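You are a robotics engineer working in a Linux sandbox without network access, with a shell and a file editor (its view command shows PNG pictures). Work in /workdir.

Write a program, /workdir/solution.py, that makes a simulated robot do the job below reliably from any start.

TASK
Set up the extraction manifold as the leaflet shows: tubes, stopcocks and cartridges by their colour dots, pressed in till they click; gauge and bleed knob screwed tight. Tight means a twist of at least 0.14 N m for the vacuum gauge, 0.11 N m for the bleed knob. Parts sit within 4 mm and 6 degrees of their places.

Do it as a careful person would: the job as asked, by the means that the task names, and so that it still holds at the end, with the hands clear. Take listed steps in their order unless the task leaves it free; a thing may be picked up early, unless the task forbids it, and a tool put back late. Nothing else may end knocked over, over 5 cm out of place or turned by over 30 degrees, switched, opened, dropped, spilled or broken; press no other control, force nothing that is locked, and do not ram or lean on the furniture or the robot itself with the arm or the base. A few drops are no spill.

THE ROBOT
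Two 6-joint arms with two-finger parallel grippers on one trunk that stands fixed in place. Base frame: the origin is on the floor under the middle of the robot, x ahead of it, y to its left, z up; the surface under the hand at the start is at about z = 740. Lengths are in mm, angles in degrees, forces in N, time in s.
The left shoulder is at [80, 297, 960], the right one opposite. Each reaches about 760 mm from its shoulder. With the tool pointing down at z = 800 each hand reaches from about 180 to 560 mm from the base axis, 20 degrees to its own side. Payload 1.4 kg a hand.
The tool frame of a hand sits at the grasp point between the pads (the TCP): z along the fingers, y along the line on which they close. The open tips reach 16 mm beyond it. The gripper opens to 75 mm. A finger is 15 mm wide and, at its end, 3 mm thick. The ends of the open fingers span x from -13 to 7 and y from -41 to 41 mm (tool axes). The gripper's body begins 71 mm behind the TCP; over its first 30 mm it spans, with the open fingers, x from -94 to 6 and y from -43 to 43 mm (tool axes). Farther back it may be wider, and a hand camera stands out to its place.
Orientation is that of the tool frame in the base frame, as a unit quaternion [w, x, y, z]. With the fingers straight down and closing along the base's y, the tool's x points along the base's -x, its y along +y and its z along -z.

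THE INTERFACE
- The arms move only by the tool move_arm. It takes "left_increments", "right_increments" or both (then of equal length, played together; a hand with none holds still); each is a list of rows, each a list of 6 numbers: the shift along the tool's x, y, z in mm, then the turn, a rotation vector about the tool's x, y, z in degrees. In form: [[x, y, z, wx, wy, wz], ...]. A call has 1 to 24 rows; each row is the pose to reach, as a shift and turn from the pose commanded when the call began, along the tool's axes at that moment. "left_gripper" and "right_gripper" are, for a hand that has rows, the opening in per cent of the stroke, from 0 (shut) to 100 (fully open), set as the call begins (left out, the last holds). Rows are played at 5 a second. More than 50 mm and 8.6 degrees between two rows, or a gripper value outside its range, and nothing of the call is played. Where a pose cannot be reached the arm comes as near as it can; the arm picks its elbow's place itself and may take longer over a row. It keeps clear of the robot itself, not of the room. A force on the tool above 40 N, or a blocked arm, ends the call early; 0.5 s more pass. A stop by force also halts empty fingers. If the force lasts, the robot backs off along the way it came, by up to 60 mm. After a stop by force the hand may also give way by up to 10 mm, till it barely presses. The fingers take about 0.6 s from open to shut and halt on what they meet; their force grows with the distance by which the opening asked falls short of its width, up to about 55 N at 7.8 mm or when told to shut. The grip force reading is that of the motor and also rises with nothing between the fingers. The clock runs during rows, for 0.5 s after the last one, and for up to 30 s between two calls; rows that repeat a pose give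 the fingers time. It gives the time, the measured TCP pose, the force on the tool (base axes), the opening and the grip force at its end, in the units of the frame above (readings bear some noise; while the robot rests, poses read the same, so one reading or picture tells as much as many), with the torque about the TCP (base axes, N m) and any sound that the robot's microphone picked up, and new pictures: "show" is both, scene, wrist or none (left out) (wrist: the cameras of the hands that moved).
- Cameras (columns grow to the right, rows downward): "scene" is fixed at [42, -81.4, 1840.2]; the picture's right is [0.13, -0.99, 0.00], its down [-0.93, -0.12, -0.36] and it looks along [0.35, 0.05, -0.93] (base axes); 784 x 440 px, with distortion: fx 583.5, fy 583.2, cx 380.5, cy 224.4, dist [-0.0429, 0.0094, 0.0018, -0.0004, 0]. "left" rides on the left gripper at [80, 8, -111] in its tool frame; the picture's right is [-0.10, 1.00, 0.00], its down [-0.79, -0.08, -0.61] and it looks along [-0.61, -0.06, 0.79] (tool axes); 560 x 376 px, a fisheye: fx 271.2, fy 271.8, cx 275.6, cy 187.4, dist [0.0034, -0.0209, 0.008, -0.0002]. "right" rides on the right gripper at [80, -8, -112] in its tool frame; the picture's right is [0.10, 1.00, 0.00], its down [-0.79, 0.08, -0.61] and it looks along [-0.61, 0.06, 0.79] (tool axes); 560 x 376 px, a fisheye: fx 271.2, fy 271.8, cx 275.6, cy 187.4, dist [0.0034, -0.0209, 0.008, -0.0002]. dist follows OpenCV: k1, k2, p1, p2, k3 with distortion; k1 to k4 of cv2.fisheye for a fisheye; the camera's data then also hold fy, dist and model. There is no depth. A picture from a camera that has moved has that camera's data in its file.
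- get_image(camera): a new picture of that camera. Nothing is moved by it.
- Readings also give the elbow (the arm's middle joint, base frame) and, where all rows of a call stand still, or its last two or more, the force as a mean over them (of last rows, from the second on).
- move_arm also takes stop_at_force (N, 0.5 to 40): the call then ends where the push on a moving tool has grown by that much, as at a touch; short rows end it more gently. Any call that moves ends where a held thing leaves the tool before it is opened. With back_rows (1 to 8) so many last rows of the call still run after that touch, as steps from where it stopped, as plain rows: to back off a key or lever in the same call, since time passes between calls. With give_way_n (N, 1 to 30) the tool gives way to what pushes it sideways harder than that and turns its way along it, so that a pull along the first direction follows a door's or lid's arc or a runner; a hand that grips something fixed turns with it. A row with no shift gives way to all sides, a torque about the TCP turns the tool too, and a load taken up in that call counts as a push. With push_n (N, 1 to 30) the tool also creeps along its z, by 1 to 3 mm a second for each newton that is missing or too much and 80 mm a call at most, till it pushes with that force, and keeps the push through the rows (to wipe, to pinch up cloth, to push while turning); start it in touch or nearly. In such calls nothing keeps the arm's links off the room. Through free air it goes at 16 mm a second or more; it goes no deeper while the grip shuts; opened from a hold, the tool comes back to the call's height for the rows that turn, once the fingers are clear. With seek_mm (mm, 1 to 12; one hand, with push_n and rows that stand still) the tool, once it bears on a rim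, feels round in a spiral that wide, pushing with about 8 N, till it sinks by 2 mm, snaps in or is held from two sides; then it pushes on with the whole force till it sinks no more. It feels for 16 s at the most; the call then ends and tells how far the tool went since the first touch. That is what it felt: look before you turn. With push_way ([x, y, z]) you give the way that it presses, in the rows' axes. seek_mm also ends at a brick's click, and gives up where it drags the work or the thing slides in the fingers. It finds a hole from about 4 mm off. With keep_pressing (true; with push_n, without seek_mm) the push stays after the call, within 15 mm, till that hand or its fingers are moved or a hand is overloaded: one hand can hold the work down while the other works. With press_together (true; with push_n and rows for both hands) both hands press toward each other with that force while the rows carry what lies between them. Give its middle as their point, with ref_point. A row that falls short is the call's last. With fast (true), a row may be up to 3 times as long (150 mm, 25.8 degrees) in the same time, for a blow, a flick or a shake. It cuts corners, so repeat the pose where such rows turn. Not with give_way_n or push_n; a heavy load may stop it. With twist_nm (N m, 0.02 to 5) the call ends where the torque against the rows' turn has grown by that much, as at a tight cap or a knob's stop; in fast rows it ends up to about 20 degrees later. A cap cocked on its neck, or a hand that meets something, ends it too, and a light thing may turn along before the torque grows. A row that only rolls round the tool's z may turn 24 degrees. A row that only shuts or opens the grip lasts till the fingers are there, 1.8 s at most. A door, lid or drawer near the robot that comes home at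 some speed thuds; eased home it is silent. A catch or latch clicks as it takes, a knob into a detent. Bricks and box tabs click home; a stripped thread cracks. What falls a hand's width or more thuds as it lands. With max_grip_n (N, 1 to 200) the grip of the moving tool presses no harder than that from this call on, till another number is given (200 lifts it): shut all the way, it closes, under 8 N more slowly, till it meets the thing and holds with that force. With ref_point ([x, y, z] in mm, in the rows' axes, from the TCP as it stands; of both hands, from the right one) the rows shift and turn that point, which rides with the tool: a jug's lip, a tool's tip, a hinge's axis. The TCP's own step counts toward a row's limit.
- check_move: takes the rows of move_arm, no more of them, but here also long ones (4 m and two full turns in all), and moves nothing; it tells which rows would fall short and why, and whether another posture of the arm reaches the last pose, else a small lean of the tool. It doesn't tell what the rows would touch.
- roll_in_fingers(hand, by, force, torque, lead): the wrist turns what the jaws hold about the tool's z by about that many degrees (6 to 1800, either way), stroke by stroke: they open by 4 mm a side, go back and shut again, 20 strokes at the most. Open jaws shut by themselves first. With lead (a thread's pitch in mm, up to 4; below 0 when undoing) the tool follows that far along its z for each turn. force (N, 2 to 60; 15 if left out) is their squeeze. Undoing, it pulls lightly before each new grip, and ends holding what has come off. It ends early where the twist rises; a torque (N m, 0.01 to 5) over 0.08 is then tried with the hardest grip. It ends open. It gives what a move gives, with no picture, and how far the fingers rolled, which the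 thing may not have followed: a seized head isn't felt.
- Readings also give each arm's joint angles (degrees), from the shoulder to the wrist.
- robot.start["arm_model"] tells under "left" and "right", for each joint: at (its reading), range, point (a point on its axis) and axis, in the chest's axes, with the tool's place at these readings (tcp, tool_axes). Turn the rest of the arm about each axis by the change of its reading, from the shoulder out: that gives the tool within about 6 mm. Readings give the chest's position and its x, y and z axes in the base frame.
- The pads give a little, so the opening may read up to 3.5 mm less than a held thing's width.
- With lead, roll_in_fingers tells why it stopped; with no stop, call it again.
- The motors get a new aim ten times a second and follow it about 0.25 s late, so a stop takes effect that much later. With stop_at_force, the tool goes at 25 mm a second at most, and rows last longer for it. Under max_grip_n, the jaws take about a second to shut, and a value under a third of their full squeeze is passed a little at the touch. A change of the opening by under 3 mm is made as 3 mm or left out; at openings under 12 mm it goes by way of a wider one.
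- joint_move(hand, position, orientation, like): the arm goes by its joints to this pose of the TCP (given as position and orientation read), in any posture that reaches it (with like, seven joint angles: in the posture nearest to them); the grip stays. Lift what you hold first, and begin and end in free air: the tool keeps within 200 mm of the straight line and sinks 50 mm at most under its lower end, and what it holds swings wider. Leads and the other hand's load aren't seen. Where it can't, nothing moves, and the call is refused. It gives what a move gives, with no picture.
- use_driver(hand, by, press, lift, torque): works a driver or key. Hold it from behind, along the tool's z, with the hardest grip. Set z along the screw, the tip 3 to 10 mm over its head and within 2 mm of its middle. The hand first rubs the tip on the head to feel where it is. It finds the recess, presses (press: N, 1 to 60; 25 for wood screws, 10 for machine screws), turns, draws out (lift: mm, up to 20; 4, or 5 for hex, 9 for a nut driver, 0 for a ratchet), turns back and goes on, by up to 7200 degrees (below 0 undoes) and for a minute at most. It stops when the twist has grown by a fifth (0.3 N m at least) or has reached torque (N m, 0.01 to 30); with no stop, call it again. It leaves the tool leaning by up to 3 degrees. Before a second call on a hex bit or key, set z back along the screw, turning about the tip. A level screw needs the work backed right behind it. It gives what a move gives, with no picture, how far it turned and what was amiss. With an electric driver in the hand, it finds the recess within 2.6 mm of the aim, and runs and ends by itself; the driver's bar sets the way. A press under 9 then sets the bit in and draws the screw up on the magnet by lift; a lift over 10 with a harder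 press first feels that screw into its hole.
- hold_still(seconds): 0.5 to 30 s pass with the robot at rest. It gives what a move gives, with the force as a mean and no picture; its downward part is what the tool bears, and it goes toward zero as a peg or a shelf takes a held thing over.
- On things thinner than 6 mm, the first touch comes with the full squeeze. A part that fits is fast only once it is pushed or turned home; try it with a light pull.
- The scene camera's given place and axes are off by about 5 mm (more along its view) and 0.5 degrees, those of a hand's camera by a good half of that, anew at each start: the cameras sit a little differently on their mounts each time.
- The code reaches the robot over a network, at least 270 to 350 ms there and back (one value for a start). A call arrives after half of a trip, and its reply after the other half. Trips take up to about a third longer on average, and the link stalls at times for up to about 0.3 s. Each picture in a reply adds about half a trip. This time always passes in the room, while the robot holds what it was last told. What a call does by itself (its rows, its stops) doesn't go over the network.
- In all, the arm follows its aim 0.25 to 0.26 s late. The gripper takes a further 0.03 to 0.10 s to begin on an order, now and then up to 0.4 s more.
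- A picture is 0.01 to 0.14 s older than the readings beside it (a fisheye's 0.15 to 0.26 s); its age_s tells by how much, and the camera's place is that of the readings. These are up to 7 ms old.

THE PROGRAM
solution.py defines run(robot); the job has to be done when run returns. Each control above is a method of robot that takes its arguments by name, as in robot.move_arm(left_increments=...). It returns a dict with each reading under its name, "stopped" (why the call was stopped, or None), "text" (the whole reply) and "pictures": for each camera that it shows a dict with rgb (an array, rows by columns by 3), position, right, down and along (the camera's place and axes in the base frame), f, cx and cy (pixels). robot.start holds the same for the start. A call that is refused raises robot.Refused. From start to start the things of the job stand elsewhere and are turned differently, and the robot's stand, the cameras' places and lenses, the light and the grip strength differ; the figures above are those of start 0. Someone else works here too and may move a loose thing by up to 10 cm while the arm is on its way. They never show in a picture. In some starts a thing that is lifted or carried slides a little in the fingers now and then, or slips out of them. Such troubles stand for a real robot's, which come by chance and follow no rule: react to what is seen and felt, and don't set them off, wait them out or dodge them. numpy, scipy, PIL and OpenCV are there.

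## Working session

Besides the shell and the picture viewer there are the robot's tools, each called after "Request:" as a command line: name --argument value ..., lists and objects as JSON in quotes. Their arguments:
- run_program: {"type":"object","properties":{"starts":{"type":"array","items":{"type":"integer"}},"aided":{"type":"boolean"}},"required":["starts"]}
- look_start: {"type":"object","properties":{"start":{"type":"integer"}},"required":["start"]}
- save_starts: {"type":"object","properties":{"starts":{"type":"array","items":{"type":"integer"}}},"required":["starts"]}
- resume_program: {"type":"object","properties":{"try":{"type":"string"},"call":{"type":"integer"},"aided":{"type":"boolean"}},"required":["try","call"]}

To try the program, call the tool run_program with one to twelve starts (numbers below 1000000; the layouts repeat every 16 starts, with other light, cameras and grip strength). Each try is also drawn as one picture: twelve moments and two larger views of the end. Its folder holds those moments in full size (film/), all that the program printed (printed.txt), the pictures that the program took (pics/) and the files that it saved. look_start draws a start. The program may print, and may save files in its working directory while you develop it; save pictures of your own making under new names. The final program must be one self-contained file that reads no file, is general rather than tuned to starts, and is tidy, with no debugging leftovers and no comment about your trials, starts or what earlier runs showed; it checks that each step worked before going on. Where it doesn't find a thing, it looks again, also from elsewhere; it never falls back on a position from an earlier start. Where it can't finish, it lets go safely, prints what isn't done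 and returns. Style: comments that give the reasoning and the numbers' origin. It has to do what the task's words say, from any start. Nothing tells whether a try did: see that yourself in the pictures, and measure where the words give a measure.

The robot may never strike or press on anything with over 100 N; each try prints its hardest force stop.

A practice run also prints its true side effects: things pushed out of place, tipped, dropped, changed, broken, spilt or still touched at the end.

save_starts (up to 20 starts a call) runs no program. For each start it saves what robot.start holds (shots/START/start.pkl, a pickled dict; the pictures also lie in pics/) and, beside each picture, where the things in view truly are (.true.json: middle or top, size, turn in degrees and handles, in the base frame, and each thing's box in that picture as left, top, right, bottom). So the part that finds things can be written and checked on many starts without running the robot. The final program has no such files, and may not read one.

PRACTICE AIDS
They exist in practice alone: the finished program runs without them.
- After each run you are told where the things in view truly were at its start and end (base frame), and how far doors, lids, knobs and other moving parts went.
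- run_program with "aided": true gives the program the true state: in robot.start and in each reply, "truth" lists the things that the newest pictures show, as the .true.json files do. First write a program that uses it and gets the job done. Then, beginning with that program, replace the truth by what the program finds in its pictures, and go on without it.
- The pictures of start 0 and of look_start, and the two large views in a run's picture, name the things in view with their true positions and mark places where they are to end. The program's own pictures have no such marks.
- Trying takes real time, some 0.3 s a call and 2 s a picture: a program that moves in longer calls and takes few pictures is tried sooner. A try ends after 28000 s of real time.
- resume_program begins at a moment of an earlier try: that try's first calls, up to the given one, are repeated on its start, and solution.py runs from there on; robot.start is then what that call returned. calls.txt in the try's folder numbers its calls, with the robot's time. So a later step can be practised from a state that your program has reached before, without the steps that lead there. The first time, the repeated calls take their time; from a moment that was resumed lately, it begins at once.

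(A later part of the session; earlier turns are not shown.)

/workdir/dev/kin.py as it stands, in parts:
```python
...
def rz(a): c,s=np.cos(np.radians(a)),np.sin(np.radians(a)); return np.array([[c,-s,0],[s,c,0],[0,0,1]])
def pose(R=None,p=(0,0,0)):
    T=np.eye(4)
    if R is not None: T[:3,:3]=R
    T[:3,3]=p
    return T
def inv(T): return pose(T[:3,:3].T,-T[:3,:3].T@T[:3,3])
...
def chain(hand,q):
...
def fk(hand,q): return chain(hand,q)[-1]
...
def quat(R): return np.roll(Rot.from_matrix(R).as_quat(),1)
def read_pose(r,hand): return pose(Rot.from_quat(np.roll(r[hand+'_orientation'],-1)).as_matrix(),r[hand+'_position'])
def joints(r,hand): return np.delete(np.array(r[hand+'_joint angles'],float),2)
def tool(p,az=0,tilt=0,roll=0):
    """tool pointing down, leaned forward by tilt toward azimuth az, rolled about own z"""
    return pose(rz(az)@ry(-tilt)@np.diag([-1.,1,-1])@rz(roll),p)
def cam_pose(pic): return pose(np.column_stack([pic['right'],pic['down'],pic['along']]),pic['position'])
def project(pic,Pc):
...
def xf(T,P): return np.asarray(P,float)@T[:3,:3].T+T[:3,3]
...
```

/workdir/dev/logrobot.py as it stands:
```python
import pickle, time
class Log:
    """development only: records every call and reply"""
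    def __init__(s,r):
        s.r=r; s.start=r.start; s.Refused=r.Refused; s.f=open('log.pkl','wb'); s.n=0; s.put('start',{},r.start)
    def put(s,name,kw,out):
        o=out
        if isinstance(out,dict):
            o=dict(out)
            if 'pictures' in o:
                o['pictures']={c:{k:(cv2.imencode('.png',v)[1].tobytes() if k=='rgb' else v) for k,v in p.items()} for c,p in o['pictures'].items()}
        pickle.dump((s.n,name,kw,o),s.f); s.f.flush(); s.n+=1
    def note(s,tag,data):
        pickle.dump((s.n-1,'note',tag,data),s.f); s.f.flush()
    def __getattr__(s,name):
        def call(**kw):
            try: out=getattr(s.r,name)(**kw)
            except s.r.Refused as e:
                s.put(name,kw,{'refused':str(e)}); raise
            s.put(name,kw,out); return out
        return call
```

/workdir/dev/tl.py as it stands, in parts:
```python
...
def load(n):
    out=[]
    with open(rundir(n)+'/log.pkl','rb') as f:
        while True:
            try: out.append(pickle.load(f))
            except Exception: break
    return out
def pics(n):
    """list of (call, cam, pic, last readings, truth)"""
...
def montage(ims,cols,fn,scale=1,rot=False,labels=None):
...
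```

View /workdir/v/a.png

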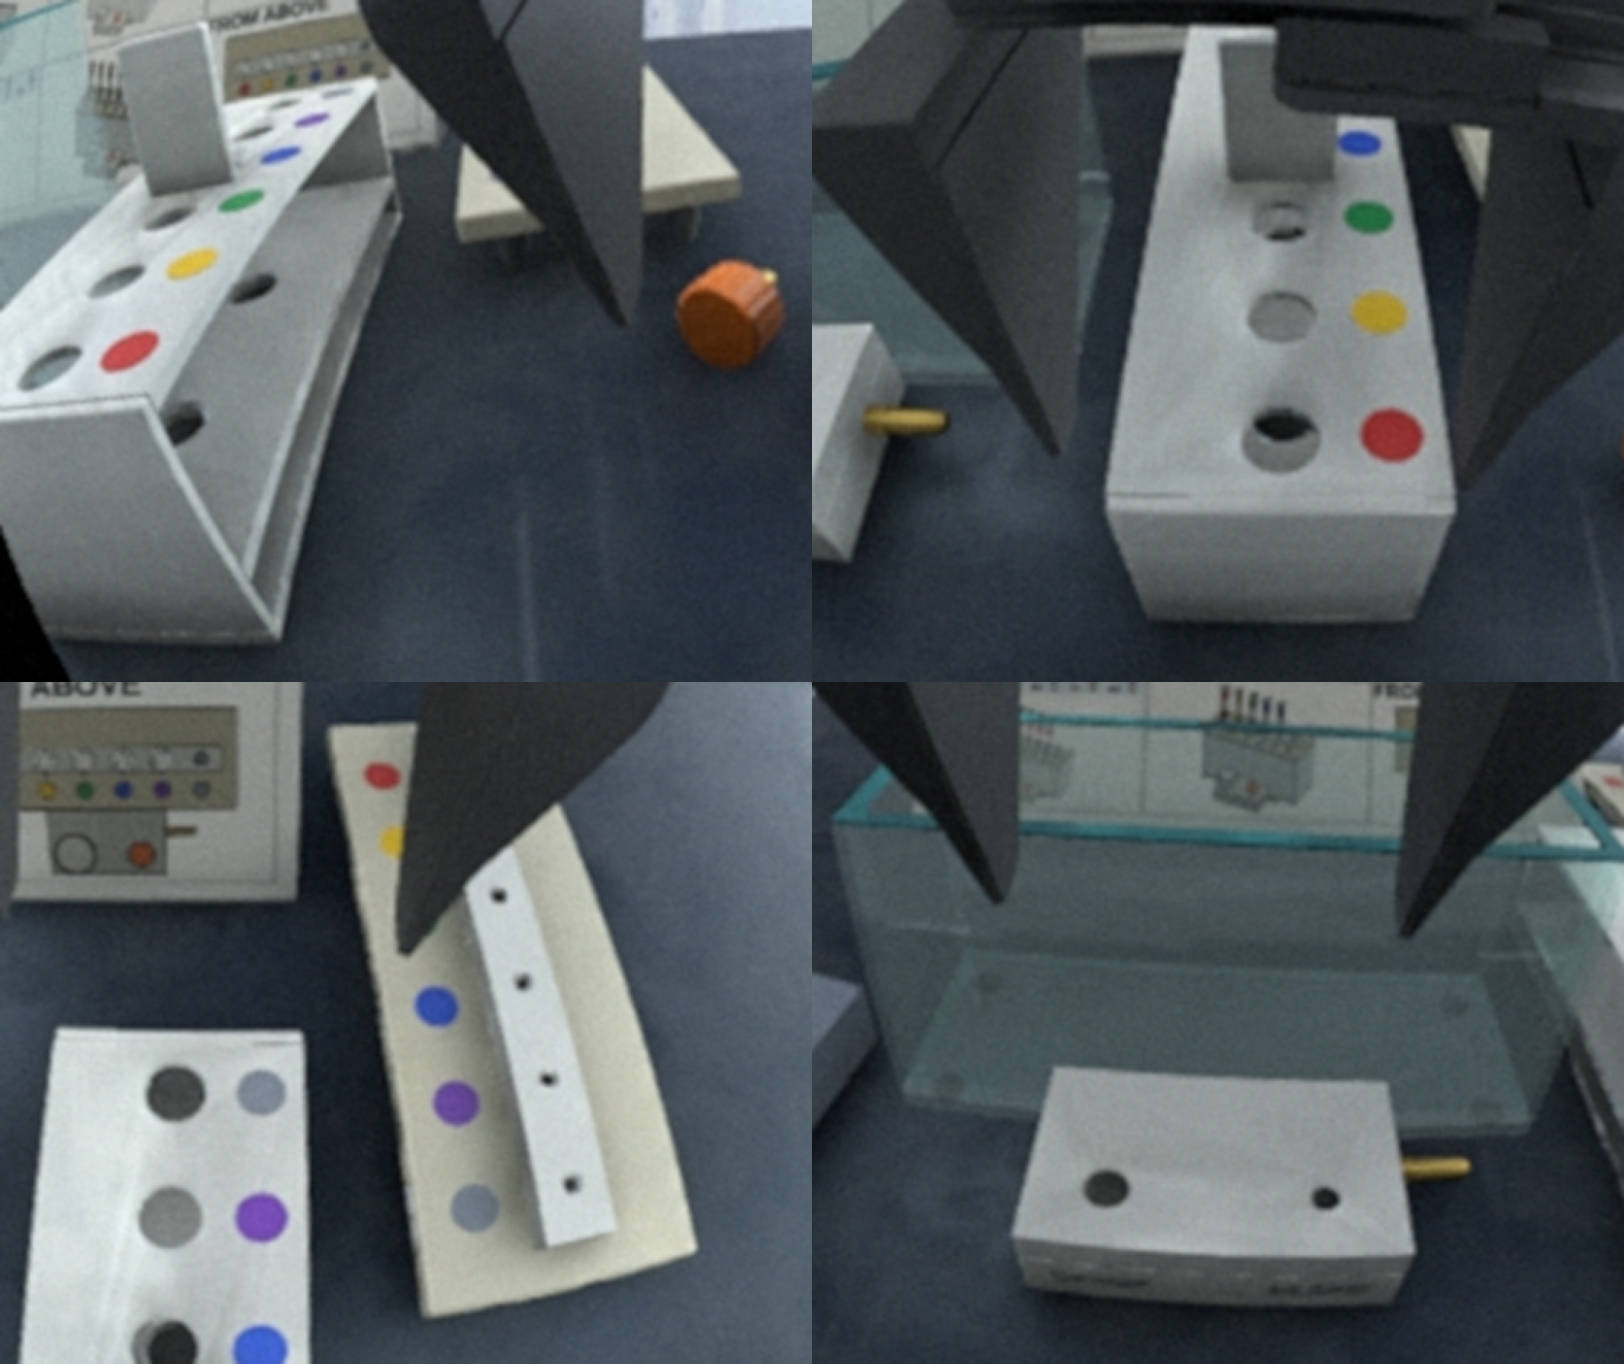

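```bash
cd /workdir/dev; cat > ed.py <<'E'
from tl import *
UP=np.array([0,0,1.])
LUM=np.array([1,1,1.])/3
DOTW={'red':(0,-.5,-.5),'yellow':(0,0,-1),'green':(-.7,0,-.3),'blue':(-.5,-.5,0),'purple':(-.3,-.7,0),'grey':(-.5,-.35,-.15)}
COL=list(DOTW)
# row: P(3) T(3) inward(3) W(3) faceA(3) faceB(3)
def seg(a,b,inw,W,A=UP,B=(0,0,0),n=None,step=8):
    a,b=np.array(a,float),np.array(b,float)
    t=(np.arange(n)+.5)/n
    P=a+(b-a)*t[:,None]; T=(b-a)/np.linalg.norm(b-a)
    return np.column_stack([P,np.tile(np.r_[T,inw,W,A,B],(n,1))])
def circ(c,r,W,n=12):
    a=np.arange(n)*2*np.pi/n; d=np.column_stack([np.cos(a),np.sin(a),0*a])
    return np.column_stack([np.array(c)+r*d,np.cross(UP,d),-d,np.tile(np.r_[W,UP,0,0,0],(n,1))])
def rect(x0,x1,y0,y1,z,W,nx,ny,sil=True):
    k=1 if sil else 0
    return np.vstack([seg((x0,y0,z),(x1,y0,z),(0,1,0),W,B=(0,-k,0),n=nx),seg((x0,y1,z),(x1,y1,z),(0,-1,0),W,B=(0,k,0),n=nx),
      seg((x0,y0,z),(x0,y1,z),(1,0,0),W,B=(-k,0,0),n=ny),seg((x1,y0,z),(x1,y1,z),(-1,0,0),W,B=(k,0,0),n=ny)])
def low(x0,x1,y0,y1,z,W,nx,ny,which='fblr'):
    o=[]
    if 'f' in which:o.append(seg((x0,y0,z),(x1,y0,z),UP,W,A=(0,-1,0),n=nx))
    if 'b' in which:o.append(seg((x0,y1,z),(x1,y1,z),UP,W,A=(0,1,0),n=nx))
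    if 'l' in which:o.append(seg((x0,y0,z),(x0,y1,z),UP,W,A=(-1,0,0),n=ny))
    if 'r' in which:o.append(seg((x1,y0,z),(x1,y1,z),UP,W,A=(1,0,0),n=ny))
    return np.vstack(o)
TEAL=np.array([-1,.5,.5])
def models(d):
    M={}
    M['rack']=np.vstack([circ((d['pitch']*(k-2.5),d['rdy'],d['rz']),d['rdr'],DOTW[c]) for k,c in enumerate(COL)]+
        [circ((d['pitch']*(k-2.5),d['rhy'],d['rz']),d['rhr'],-LUM) for k in range(6)]+
        [rect(-d['rx'],d['rx'],-d['ry'],d['ry'],d['rz'],LUM,20,7),low(-d['rx'],d['rx'],-d['ry'],d['ry'],0,LUM,20,7,'lr')])
    M['lid']=np.vstack([circ((d['lpitch']*(k-2.5),d['ldy'],d['lz']),d['ldr'],DOTW[c]) for k,c in enumerate(COL)]+
        [circ((d['lpitch']*(k-2.5),d['lhy'],d['lhz']),d['lhr'],-LUM,8) for k in range(6)]+
        [rect(-d['lx'],d['lx'],-d['ly'],d['ly'],d['lz'],LUM,22,9),low(-d['lx'],d['lx'],-d['ly'],d['ly'],d['lz0'],LUM,22,9),
         rect(-d['bx'],d['bx'],-d['by'],d['by'],d['bz'],(-.5,-.5,1),20,3)])
    M['tank']=np.vstack([rect(-d['tx'],d['tx'],-d['ty'],d['ty'],d['tz'],TEAL,22,9,False),rect(-d['tix'],d['tix'],-d['tiy'],d['tiy'],d['tz'],-TEAL,22,9,False),
        rect(d['kx0'],d['kx1'],d['ky0'],d['ky1'],d['kz'],LUM,12,7),low(d['kx0'],d['kx1'],d['ky0'],d['ky1'],d['kz0'],LUM,12,7,'flr'),
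        circ((d['gx'],d['gy'],d['kz']),d['gr'],-LUM),circ((d['nx'],d['ny'],d['kz']),d['nr'],-LUM)])
    M['tray']=np.vstack([rect(-d['yx'],d['yx'],-d['yy'],d['yy'],d['yz'],LUM,24,14,False)])
    M['stand']=np.vstack([rect(-d['sx'],d['sx'],-d['sy'],d['sy'],d['sz'],LUM,12,6,False),circ((d['sgx'],0,d['sz']),d['sgr'],-LUM),circ((d['skx'],0,d['sz']),d['skr'],-LUM)])
    return M
def gmask(hand):
    m=np.zeros((376,560),np.uint8)
    if hand=='right': poly=[(205,0),(170,25),(170,62),(120,100),(135,140),(212,222),(226,218),(226,73),(288,73),(290,98),(358,100),(348,232),(362,234),(400,170),(450,135),(465,100),(420,55),(412,25),(380,0)]
    else: poly=[(190,0),(150,20),(145,50),(100,95),(115,135),(208,230),(219,226),(205,100),(275,92),(278,65),(340,65),(346,215),(360,217),(435,130),(448,92),(395,52),(392,15),(360,0)]
    cv2.fillPoly(m,[np.array(poly)],1); m=cv2.dilate(m,np.ones((5,5)))[::-1,::-1].copy()
    return m
def measure(pic,A,E,R,mask=None,thr=3):
    """A: camera<-object.  returns idx, edge point, normal, strength"""
    o=inv(A)[:3,3]; v=o-E[:,:3]; v/=np.linalg.norm(v,axis=1)[:,None]
    Pc=xf(A,E[:,:3]); u=project(pic,Pc)
    t=project(pic,xf(A,E[:,:3]+.5*E[:,3:6]))-u; t/=np.linalg.norm(t,axis=1)[:,None]+1e-9
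    n=np.column_stack([-t[:,1],t[:,0]]); w=project(pic,xf(A,E[:,:3]+.5*E[:,6:9]))-u
    n*=np.sign((n*w).sum(1))[:,None]
    h,wd=pic['rgb'].shape[:2]
    ok=((v*E[:,12:15]).sum(1)>.15)&((v*E[:,15:18]).sum(1)<=0)&(Pc[:,2]>0.45*np.linalg.norm(Pc,axis=1))&(u[:,0]>3)&(u[:,0]<wd-4)&(u[:,1]>3)&(u[:,1]<h-4)
    if mask is not None:
        ui=np.clip(u.astype(int),0,[wd-1,h-1]); ok&=mask[ui[:,1],ui[:,0]]==0
    i=np.flatnonzero(ok)
    if not len(i): return i,u[i],n[i],u[i,0]
    if 'sm' not in pic: pic['sm']=cv2.GaussianBlur(pic['rgb'].astype(np.float32),(0,0),.6)
    s=np.arange(-R-1,R+1.01,.5); prof=0
    for k in (-1,0,1):
        G=(u[i,None]+n[i,None]*s[None,:,None]+k*t[i,None]).astype(np.float32)
        prof=prof+cv2.remap(pic['sm'],G[...,0],G[...,1],cv2.INTER_CUBIC,borderMode=cv2.BORDER_REPLICATE)
    p=(prof*E[i,None,9:12]).sum(2)/3
    g=p[:,2:]-p[:,:-2]; s=s[1:-1]
    pk=(g[:,1:-1]>=g[:,:-2])&(g[:,1:-1]>g[:,2:])
    sc=np.where(pk,g[:,1:-1]*np.exp(-.5*(s[1:-1]/R)**2),0); j=sc.argmax(1)+1; a=np.arange(len(i))
    den=g[a,j-1]-2*g[a,j]+g[a,j+1]; off=s[j]+.25*(g[a,j-1]-g[a,j+1])/np.minimum(den,-1e-6)
    k=sc.max(1)>thr
    return i[k],(u[i]+n[i]*off[:,None])[k],n[i][k],g[a,j][k]
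def draw(pic,C,objs,M,fn=None,sc=3,meas=None):
    im=cv2.resize(pic['rgb'],None,fx=sc,fy=sc,interpolation=cv2.INTER_CUBIC)
    for n,T in objs.items():
        Pc=xf(inv(C)@T,M[n][:,:3]); 
        for u in project(pic,Pc[Pc[:,2]>10]): cv2.circle(im,tuple(np.round((u+.5)*sc-.5).astype(int)),1,(255,0,255),-1)
    return im
E
cat > ba1.py <<'E'
from ed import *
from scipy.optimize import least_squares
from scipy.sparse import lil_matrix
P={p[0]:p for p in pics(4) if p[0]>0}
cams=pickle.load(open('cams4.pkl','rb'))
d=dict(pitch=36,rdy=-23,rz=60,rdr=7.5,rhy=0,rhr=9,rx=109,ry=36,lpitch=36,ldy=-29,lz=29,ldr=7.5,lhy=0,lhz=41,lhr=2.5,lx=122,ly=48,lz0=21,bx=109,by=12,bz=42,
  tx=118,ty=45,tz=119,tix=112,tiy=39,kx0=-54,kx1=56,ky0=-113,ky1=-47,kz=31,kz0=0,gx=-31,gy=-94,gr=7,nx=32,ny=-94,nr=4.5,yx=135,yy=75,yz=30,sx=58,sy=25,sz=35,sgx=-28,sgr=7,skx=28,skr=4.5)
fixed=['pitch','yx','yy','yz']
ob={'rack':[404,-276,4],'lid':[564,-378,-172],'tank':[408,-87,-86.3],'stand':[235.5,-285,-86]}
ids=list(cams)
free=[k for k in d if k not in fixed]
def unpack(x):
    dd=dict(d); dd.update(zip(free,x[:len(free)])); x=x[len(free):]
    O={n:pose(rz(x[3*k+2]),(x[3*k],x[3*k+1],740)) for k,n in enumerate(ob)}; x=x[3*len(ob):]
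    C={i:cams[i]@pose(Rot.from_rotvec(x[6*k:6*k+3],degrees=True).as_matrix(),x[6*k+3:6*k+6]) for k,i in enumerate(ids)}
    return dd,O,C
x=np.r_[[d[k] for k in free],np.ravel(list(ob.values())),np.zeros(6*len(ids))].astype(float); x0=x.copy()
sig=np.r_[np.full(len(free),5.),[.3,.3,.3,.3,.3,.3,10,10,3,10,10,3],np.tile([3,3,3,10,10,10],len(ids))]
mask=gmask('right')
for R in [6,5,4,3,3,2,2,2]:
    dd,O,C=unpack(x); M=models(dd)
    ms=[(i,n,measure(P[i][2],inv(C[i])@O[n],M[n],R,mask)) for i in ids for n in ob]
    ms=[m for m in ms if len(m[2][0])]
    def res(x):
        dd,O,C=unpack(x); M=models(dd)
        return np.concatenate([((project(P[i][2],xf(inv(C[i])@O[n],M[n][k,:3]))-u)*nn).sum(1) for i,n,(k,u,nn,g) in ms])
    r=res(x); J=np.column_stack([(res(x+1e-3*e)-r)/1e-3 for e in np.eye(len(x))]); dx=0*x
    for it in range(8):
        w=1/(1+((r+J@dx)/(.15*R))**2)/.5**2
        H=J.T@(J*w[:,None])+np.diag(sig**-2.)
        dx=-np.linalg.solve(H,J.T@(w*r)+(x-x0)/sig**2)
    x=x+dx; r=res(x); print(R,len(r),np.median(abs(r)))
dd,O,C=unpack(x); sd=np.sqrt(np.diag(np.linalg.inv(H)))
print(' '.join(f'{k}={dd[k]:.2f}' for k in free)); print(x[len(free):len(free)+12])
np.set_printoptions(precision=2)
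for k,i in enumerate(ids):
    Tr=read_pose(P[i][3],'right'); E=inv(Tr)@C[i]@inv(cam_pose(P[i][2]))@Tr
    print(i,Rot.from_matrix(E[:3,:3]).as_rotvec(degrees=True),E[:3,3],joints(P[i][3],'right'),sd[len(free)+12+6*k:][:6])
M=models(dd)
montage([draw(P[i][2],C[i],O,M) for i in (10,41)],1,'a',1,True)
pickle.dump((dd,O,C),open('ba1.pkl','wb'))
E
time python3 ba1.py
```

```text
6 4369 0.24710484125309407
5 4349 0.23002631945085683
4 4334 0.213309947857107
3 4315 0.1987057444339153
3 4316 0.19837887752018998
2 4269 0.178906393662234
2 4262 0.17591713114173815
2 4259 0.1737982341945881
rdy=-24.10 rz=61.21 rdr=6.67 rhy=0.28 rhr=8.47 rx=109.10 ry=36.48 lpitch=36.00 ldy=-28.66 lz=29.15 ldr=7.58 lhy=0.69 lhz=40.73 lhr=2.85 lx=121.77 ly=47.89 lz0=28.68 bx=109.01 by=12.42 bz=41.22 tx=118.38 ty=45.17 tz=122.88 tix=110.92 tiy=37.95 kx0=-56.26 kx1=56.66 ky0=-114.50 ky1=-45.09 kz=32.74 kz0=2.04 gx=-31.69 gy=-93.39 gr=6.54 nx=32.22 ny=-93.45 nr=3.99 sx=65.34 sy=28.24 sz=15.15 sgx=-31.76 sgr=6.88 skx=31.91 skr=4.37
[ 404.05 -275.76    4.23  563.97 -378.21 -171.69  405.57  -88.44  -86.17  237.94 -285.29  -86.2 ]
5 [-2.59 -0.92 -0.4 ] [-1.48 -0.36  0.83] [-22.4  38.1  71.7  70.2  90.   -2.3] [0.15 0.14 0.14 0.65 0.94 0.57]
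8 [-2.05 -0.55 -0.32] [ 0.43 -1.74 -0.09] [-9.2 65.  29.  76.1 90.   0.7] [0.11 0.16 0.15 0.72 0.54 0.39]
10 [-1.79 -0.68 -0.36] [-0.35  0.25 -0.26] [ 2.7 35.6 71.4 72.9 89.9  2.6] [0.07 0.08 0.09 0.4  0.47 0.38]
12 [-1.81 -0.63 -0.38] [-0.16  0.17 -0.16] [ 2.4 54.  44.  82.  89.9  2.5] [0.09 0.1  0.11 0.45 0.48 0.41]
14 [-1.63 -0.17 -0.47] [ 1.16 -0.45 -1.07] [ 7.1 43.7 62.5 54.2 92.2  6.7] [0.09 0.13 0.14 0.58 0.63 0.55]
31 [-1.33 -0.01 -0.37] [1.32 0.71 0.76] [27.4 44.7 49.5 85.7 90.  27.2] [0.06 0.08 0.1  0.49 0.58 0.49]
33 [-1.23  0.1  -0.19] [ 0.34 -0.6   1.04] [29.9 35.1 76.9 68.1 90.  29.8] [0.05 0.08 0.09 0.49 0.54 0.48]
35 [-1.13  0.01 -0.24] [ 0.68 -0.97  0.37] [31.7 31.2 86.9 59.8 91.7 30.9] [0.05 0.09 0.09 0.49 0.52 0.48]
37 [-1.08 -0.12 -0.47] [1.26 0.38 0.41] [33.8 29.5 89.6 58.2 92.7 21.1] [0.05 0.08 0.09 0.43 0.55 0.5 ]
39 [-0.82  0.45 -0.76] [3.59 0.62 0.16] [ 45.    3.7 119.4  38.8 107.1  42. ] [0.05 0.11 0.07 0.66 0.5  0.57]
41 [-1.67 -0.64 -0.1 ] [-1.41  0.49 -0.71] [  4.1  13.  126.3  40.5  90.2   4.4] [0.08 0.09 0.09 0.58 0.44 0.45]
43 [-2.6  -1.2  -0.07] [-1.21 -0.5   0.23] [-24.4  29.9 101.7  48.2  90.1  -4.4] [0.11 0.12 0.15 0.58 0.74 0.48]
45 [-2.17 -1.16 -0.27] [-1.69  0.35 -0.38] [-29.2   9.3 141.2   4.9  86.4  -8. ] [0.07 0.13 0.11 0.74 0.57 0.48]
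real	0m6.465s
user	0m7.370s
sys	0m0.243s
```

View /workdir/v/a.png

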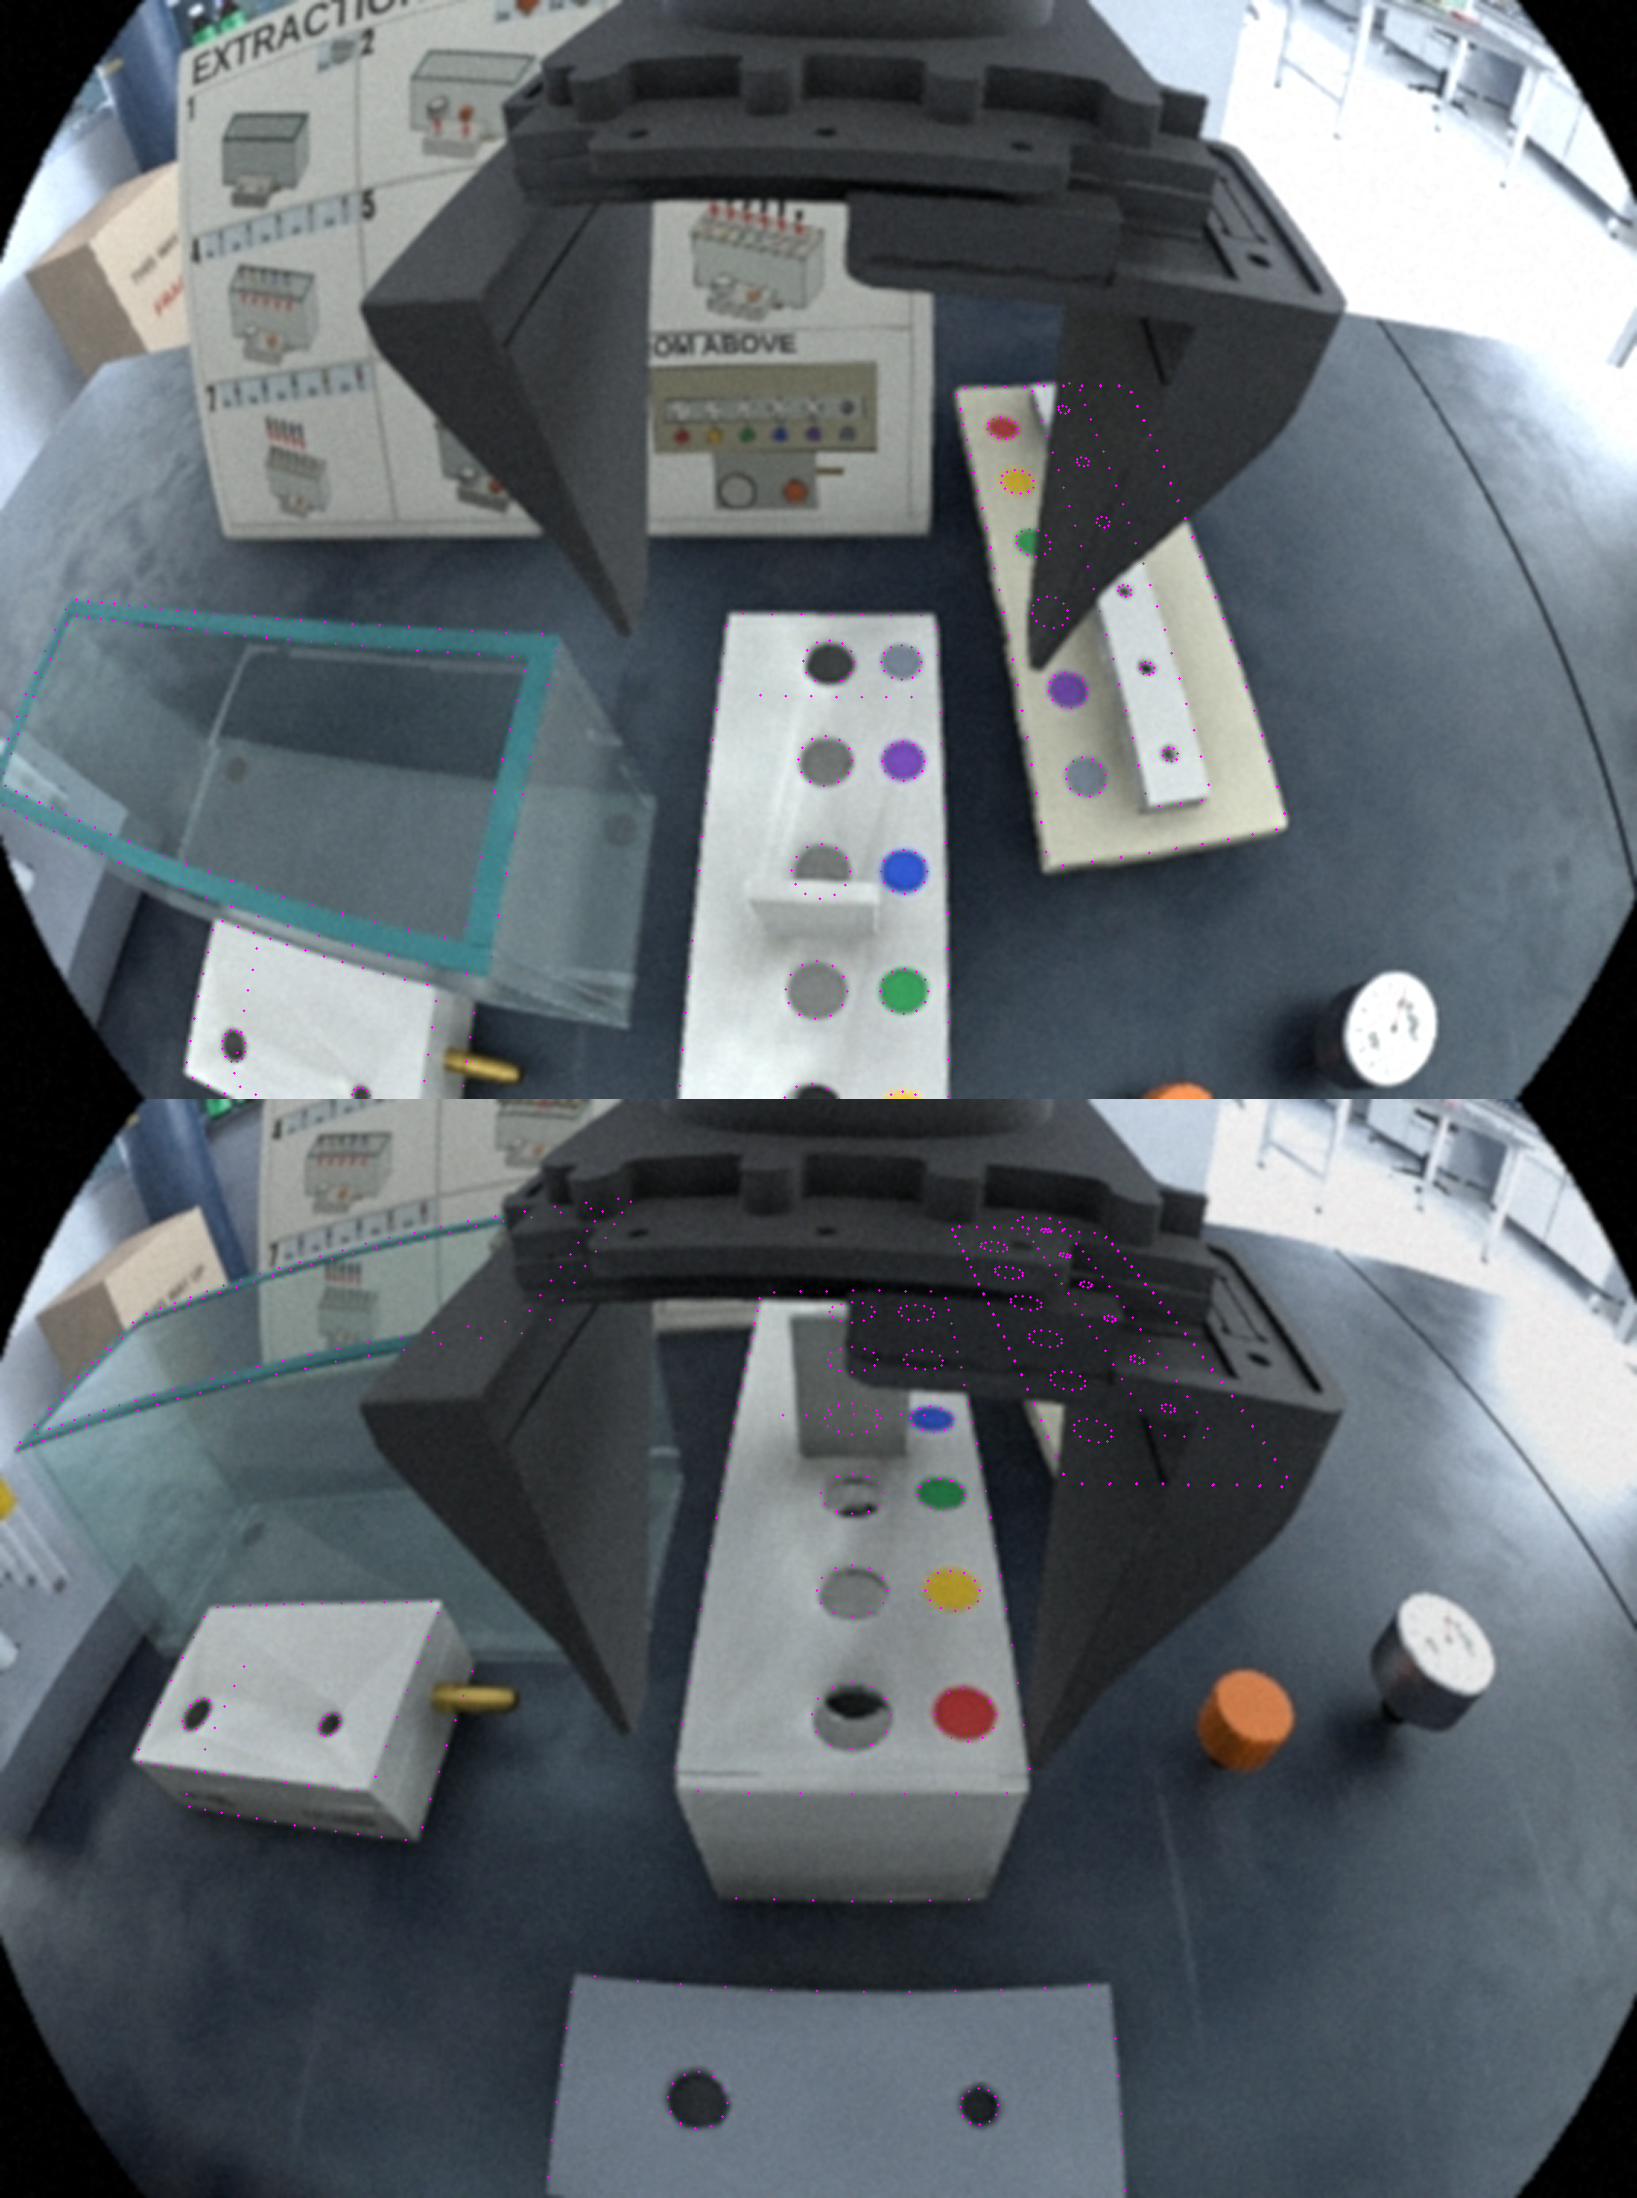

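```bash
cd /workdir/dev
cat > ex2.py <<'E'
def park_pose(hand,cam):
    best=None
    for a in range(-40,-141,-10):
        q=np.array([a,-10,110,65,90,0.])
        pts=np.array([T[:3,3] for T in chain(hand,q)])
        pts=np.vstack([np.linspace(pts[i],pts[i+1],8) for i in (1,2,3,5)])
        t=(780-cam[2])/(pts[:,2]-cam[2]); g=cam[:2]+(pts[:,:2]-cam[:2])*t[:,None]
        d=np.maximum(np.maximum(200-g[:,0],g[:,0]-760),np.maximum(-680-g[:,1],g[:,1]-600))
        c=np.clip(60*t-d,0,100).sum()+abs(a)*.3
        if best is None or c<best[0]: best=(c,q)
    return fk(hand,best[1])
def run(robot):
    robot=Log(robot)
    def go(h,T,pic=True):
        try:
            r=robot.joint_move(hand=h,position=T[:3,3].tolist(),orientation=quat(T[:3,:3]).tolist())
        except robot.Refused as e:
            print('refused',T[:3,3]); return
        if r['stopped']: print(r['stopped'])
        if pic: robot.get_image(camera=h)
    cam=robot.start['pictures']['scene']['position']
    go('right',park_pose('right',cam),False); go('left',park_pose('left',cam),False)
    robot.get_image(camera='scene')
    for p,az,t in [([330,-480,1000],-20,0),([480,-450,1000],-10,20),([330,-280,1000],0,0),([470,-230,1000],0,20),([330,-100,1000],0,0),([450,-80,1000],20,20),([380,-100,960],80,10)]:
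        go('right',tool(p,az,t))
    go('right',tool([330,-330,1000]),False)
    for p,az,t in [([330,420,1000],0,0),([470,400,1000],0,20),([330,200,1000],0,0),([450,200,960],0,15),([400,40,1000],-30,25)]:
        go('left',tool(p,az,t))
E
cat kin.py logrobot.py ex2.py > ../solution.py
```

```text
(no output)
```

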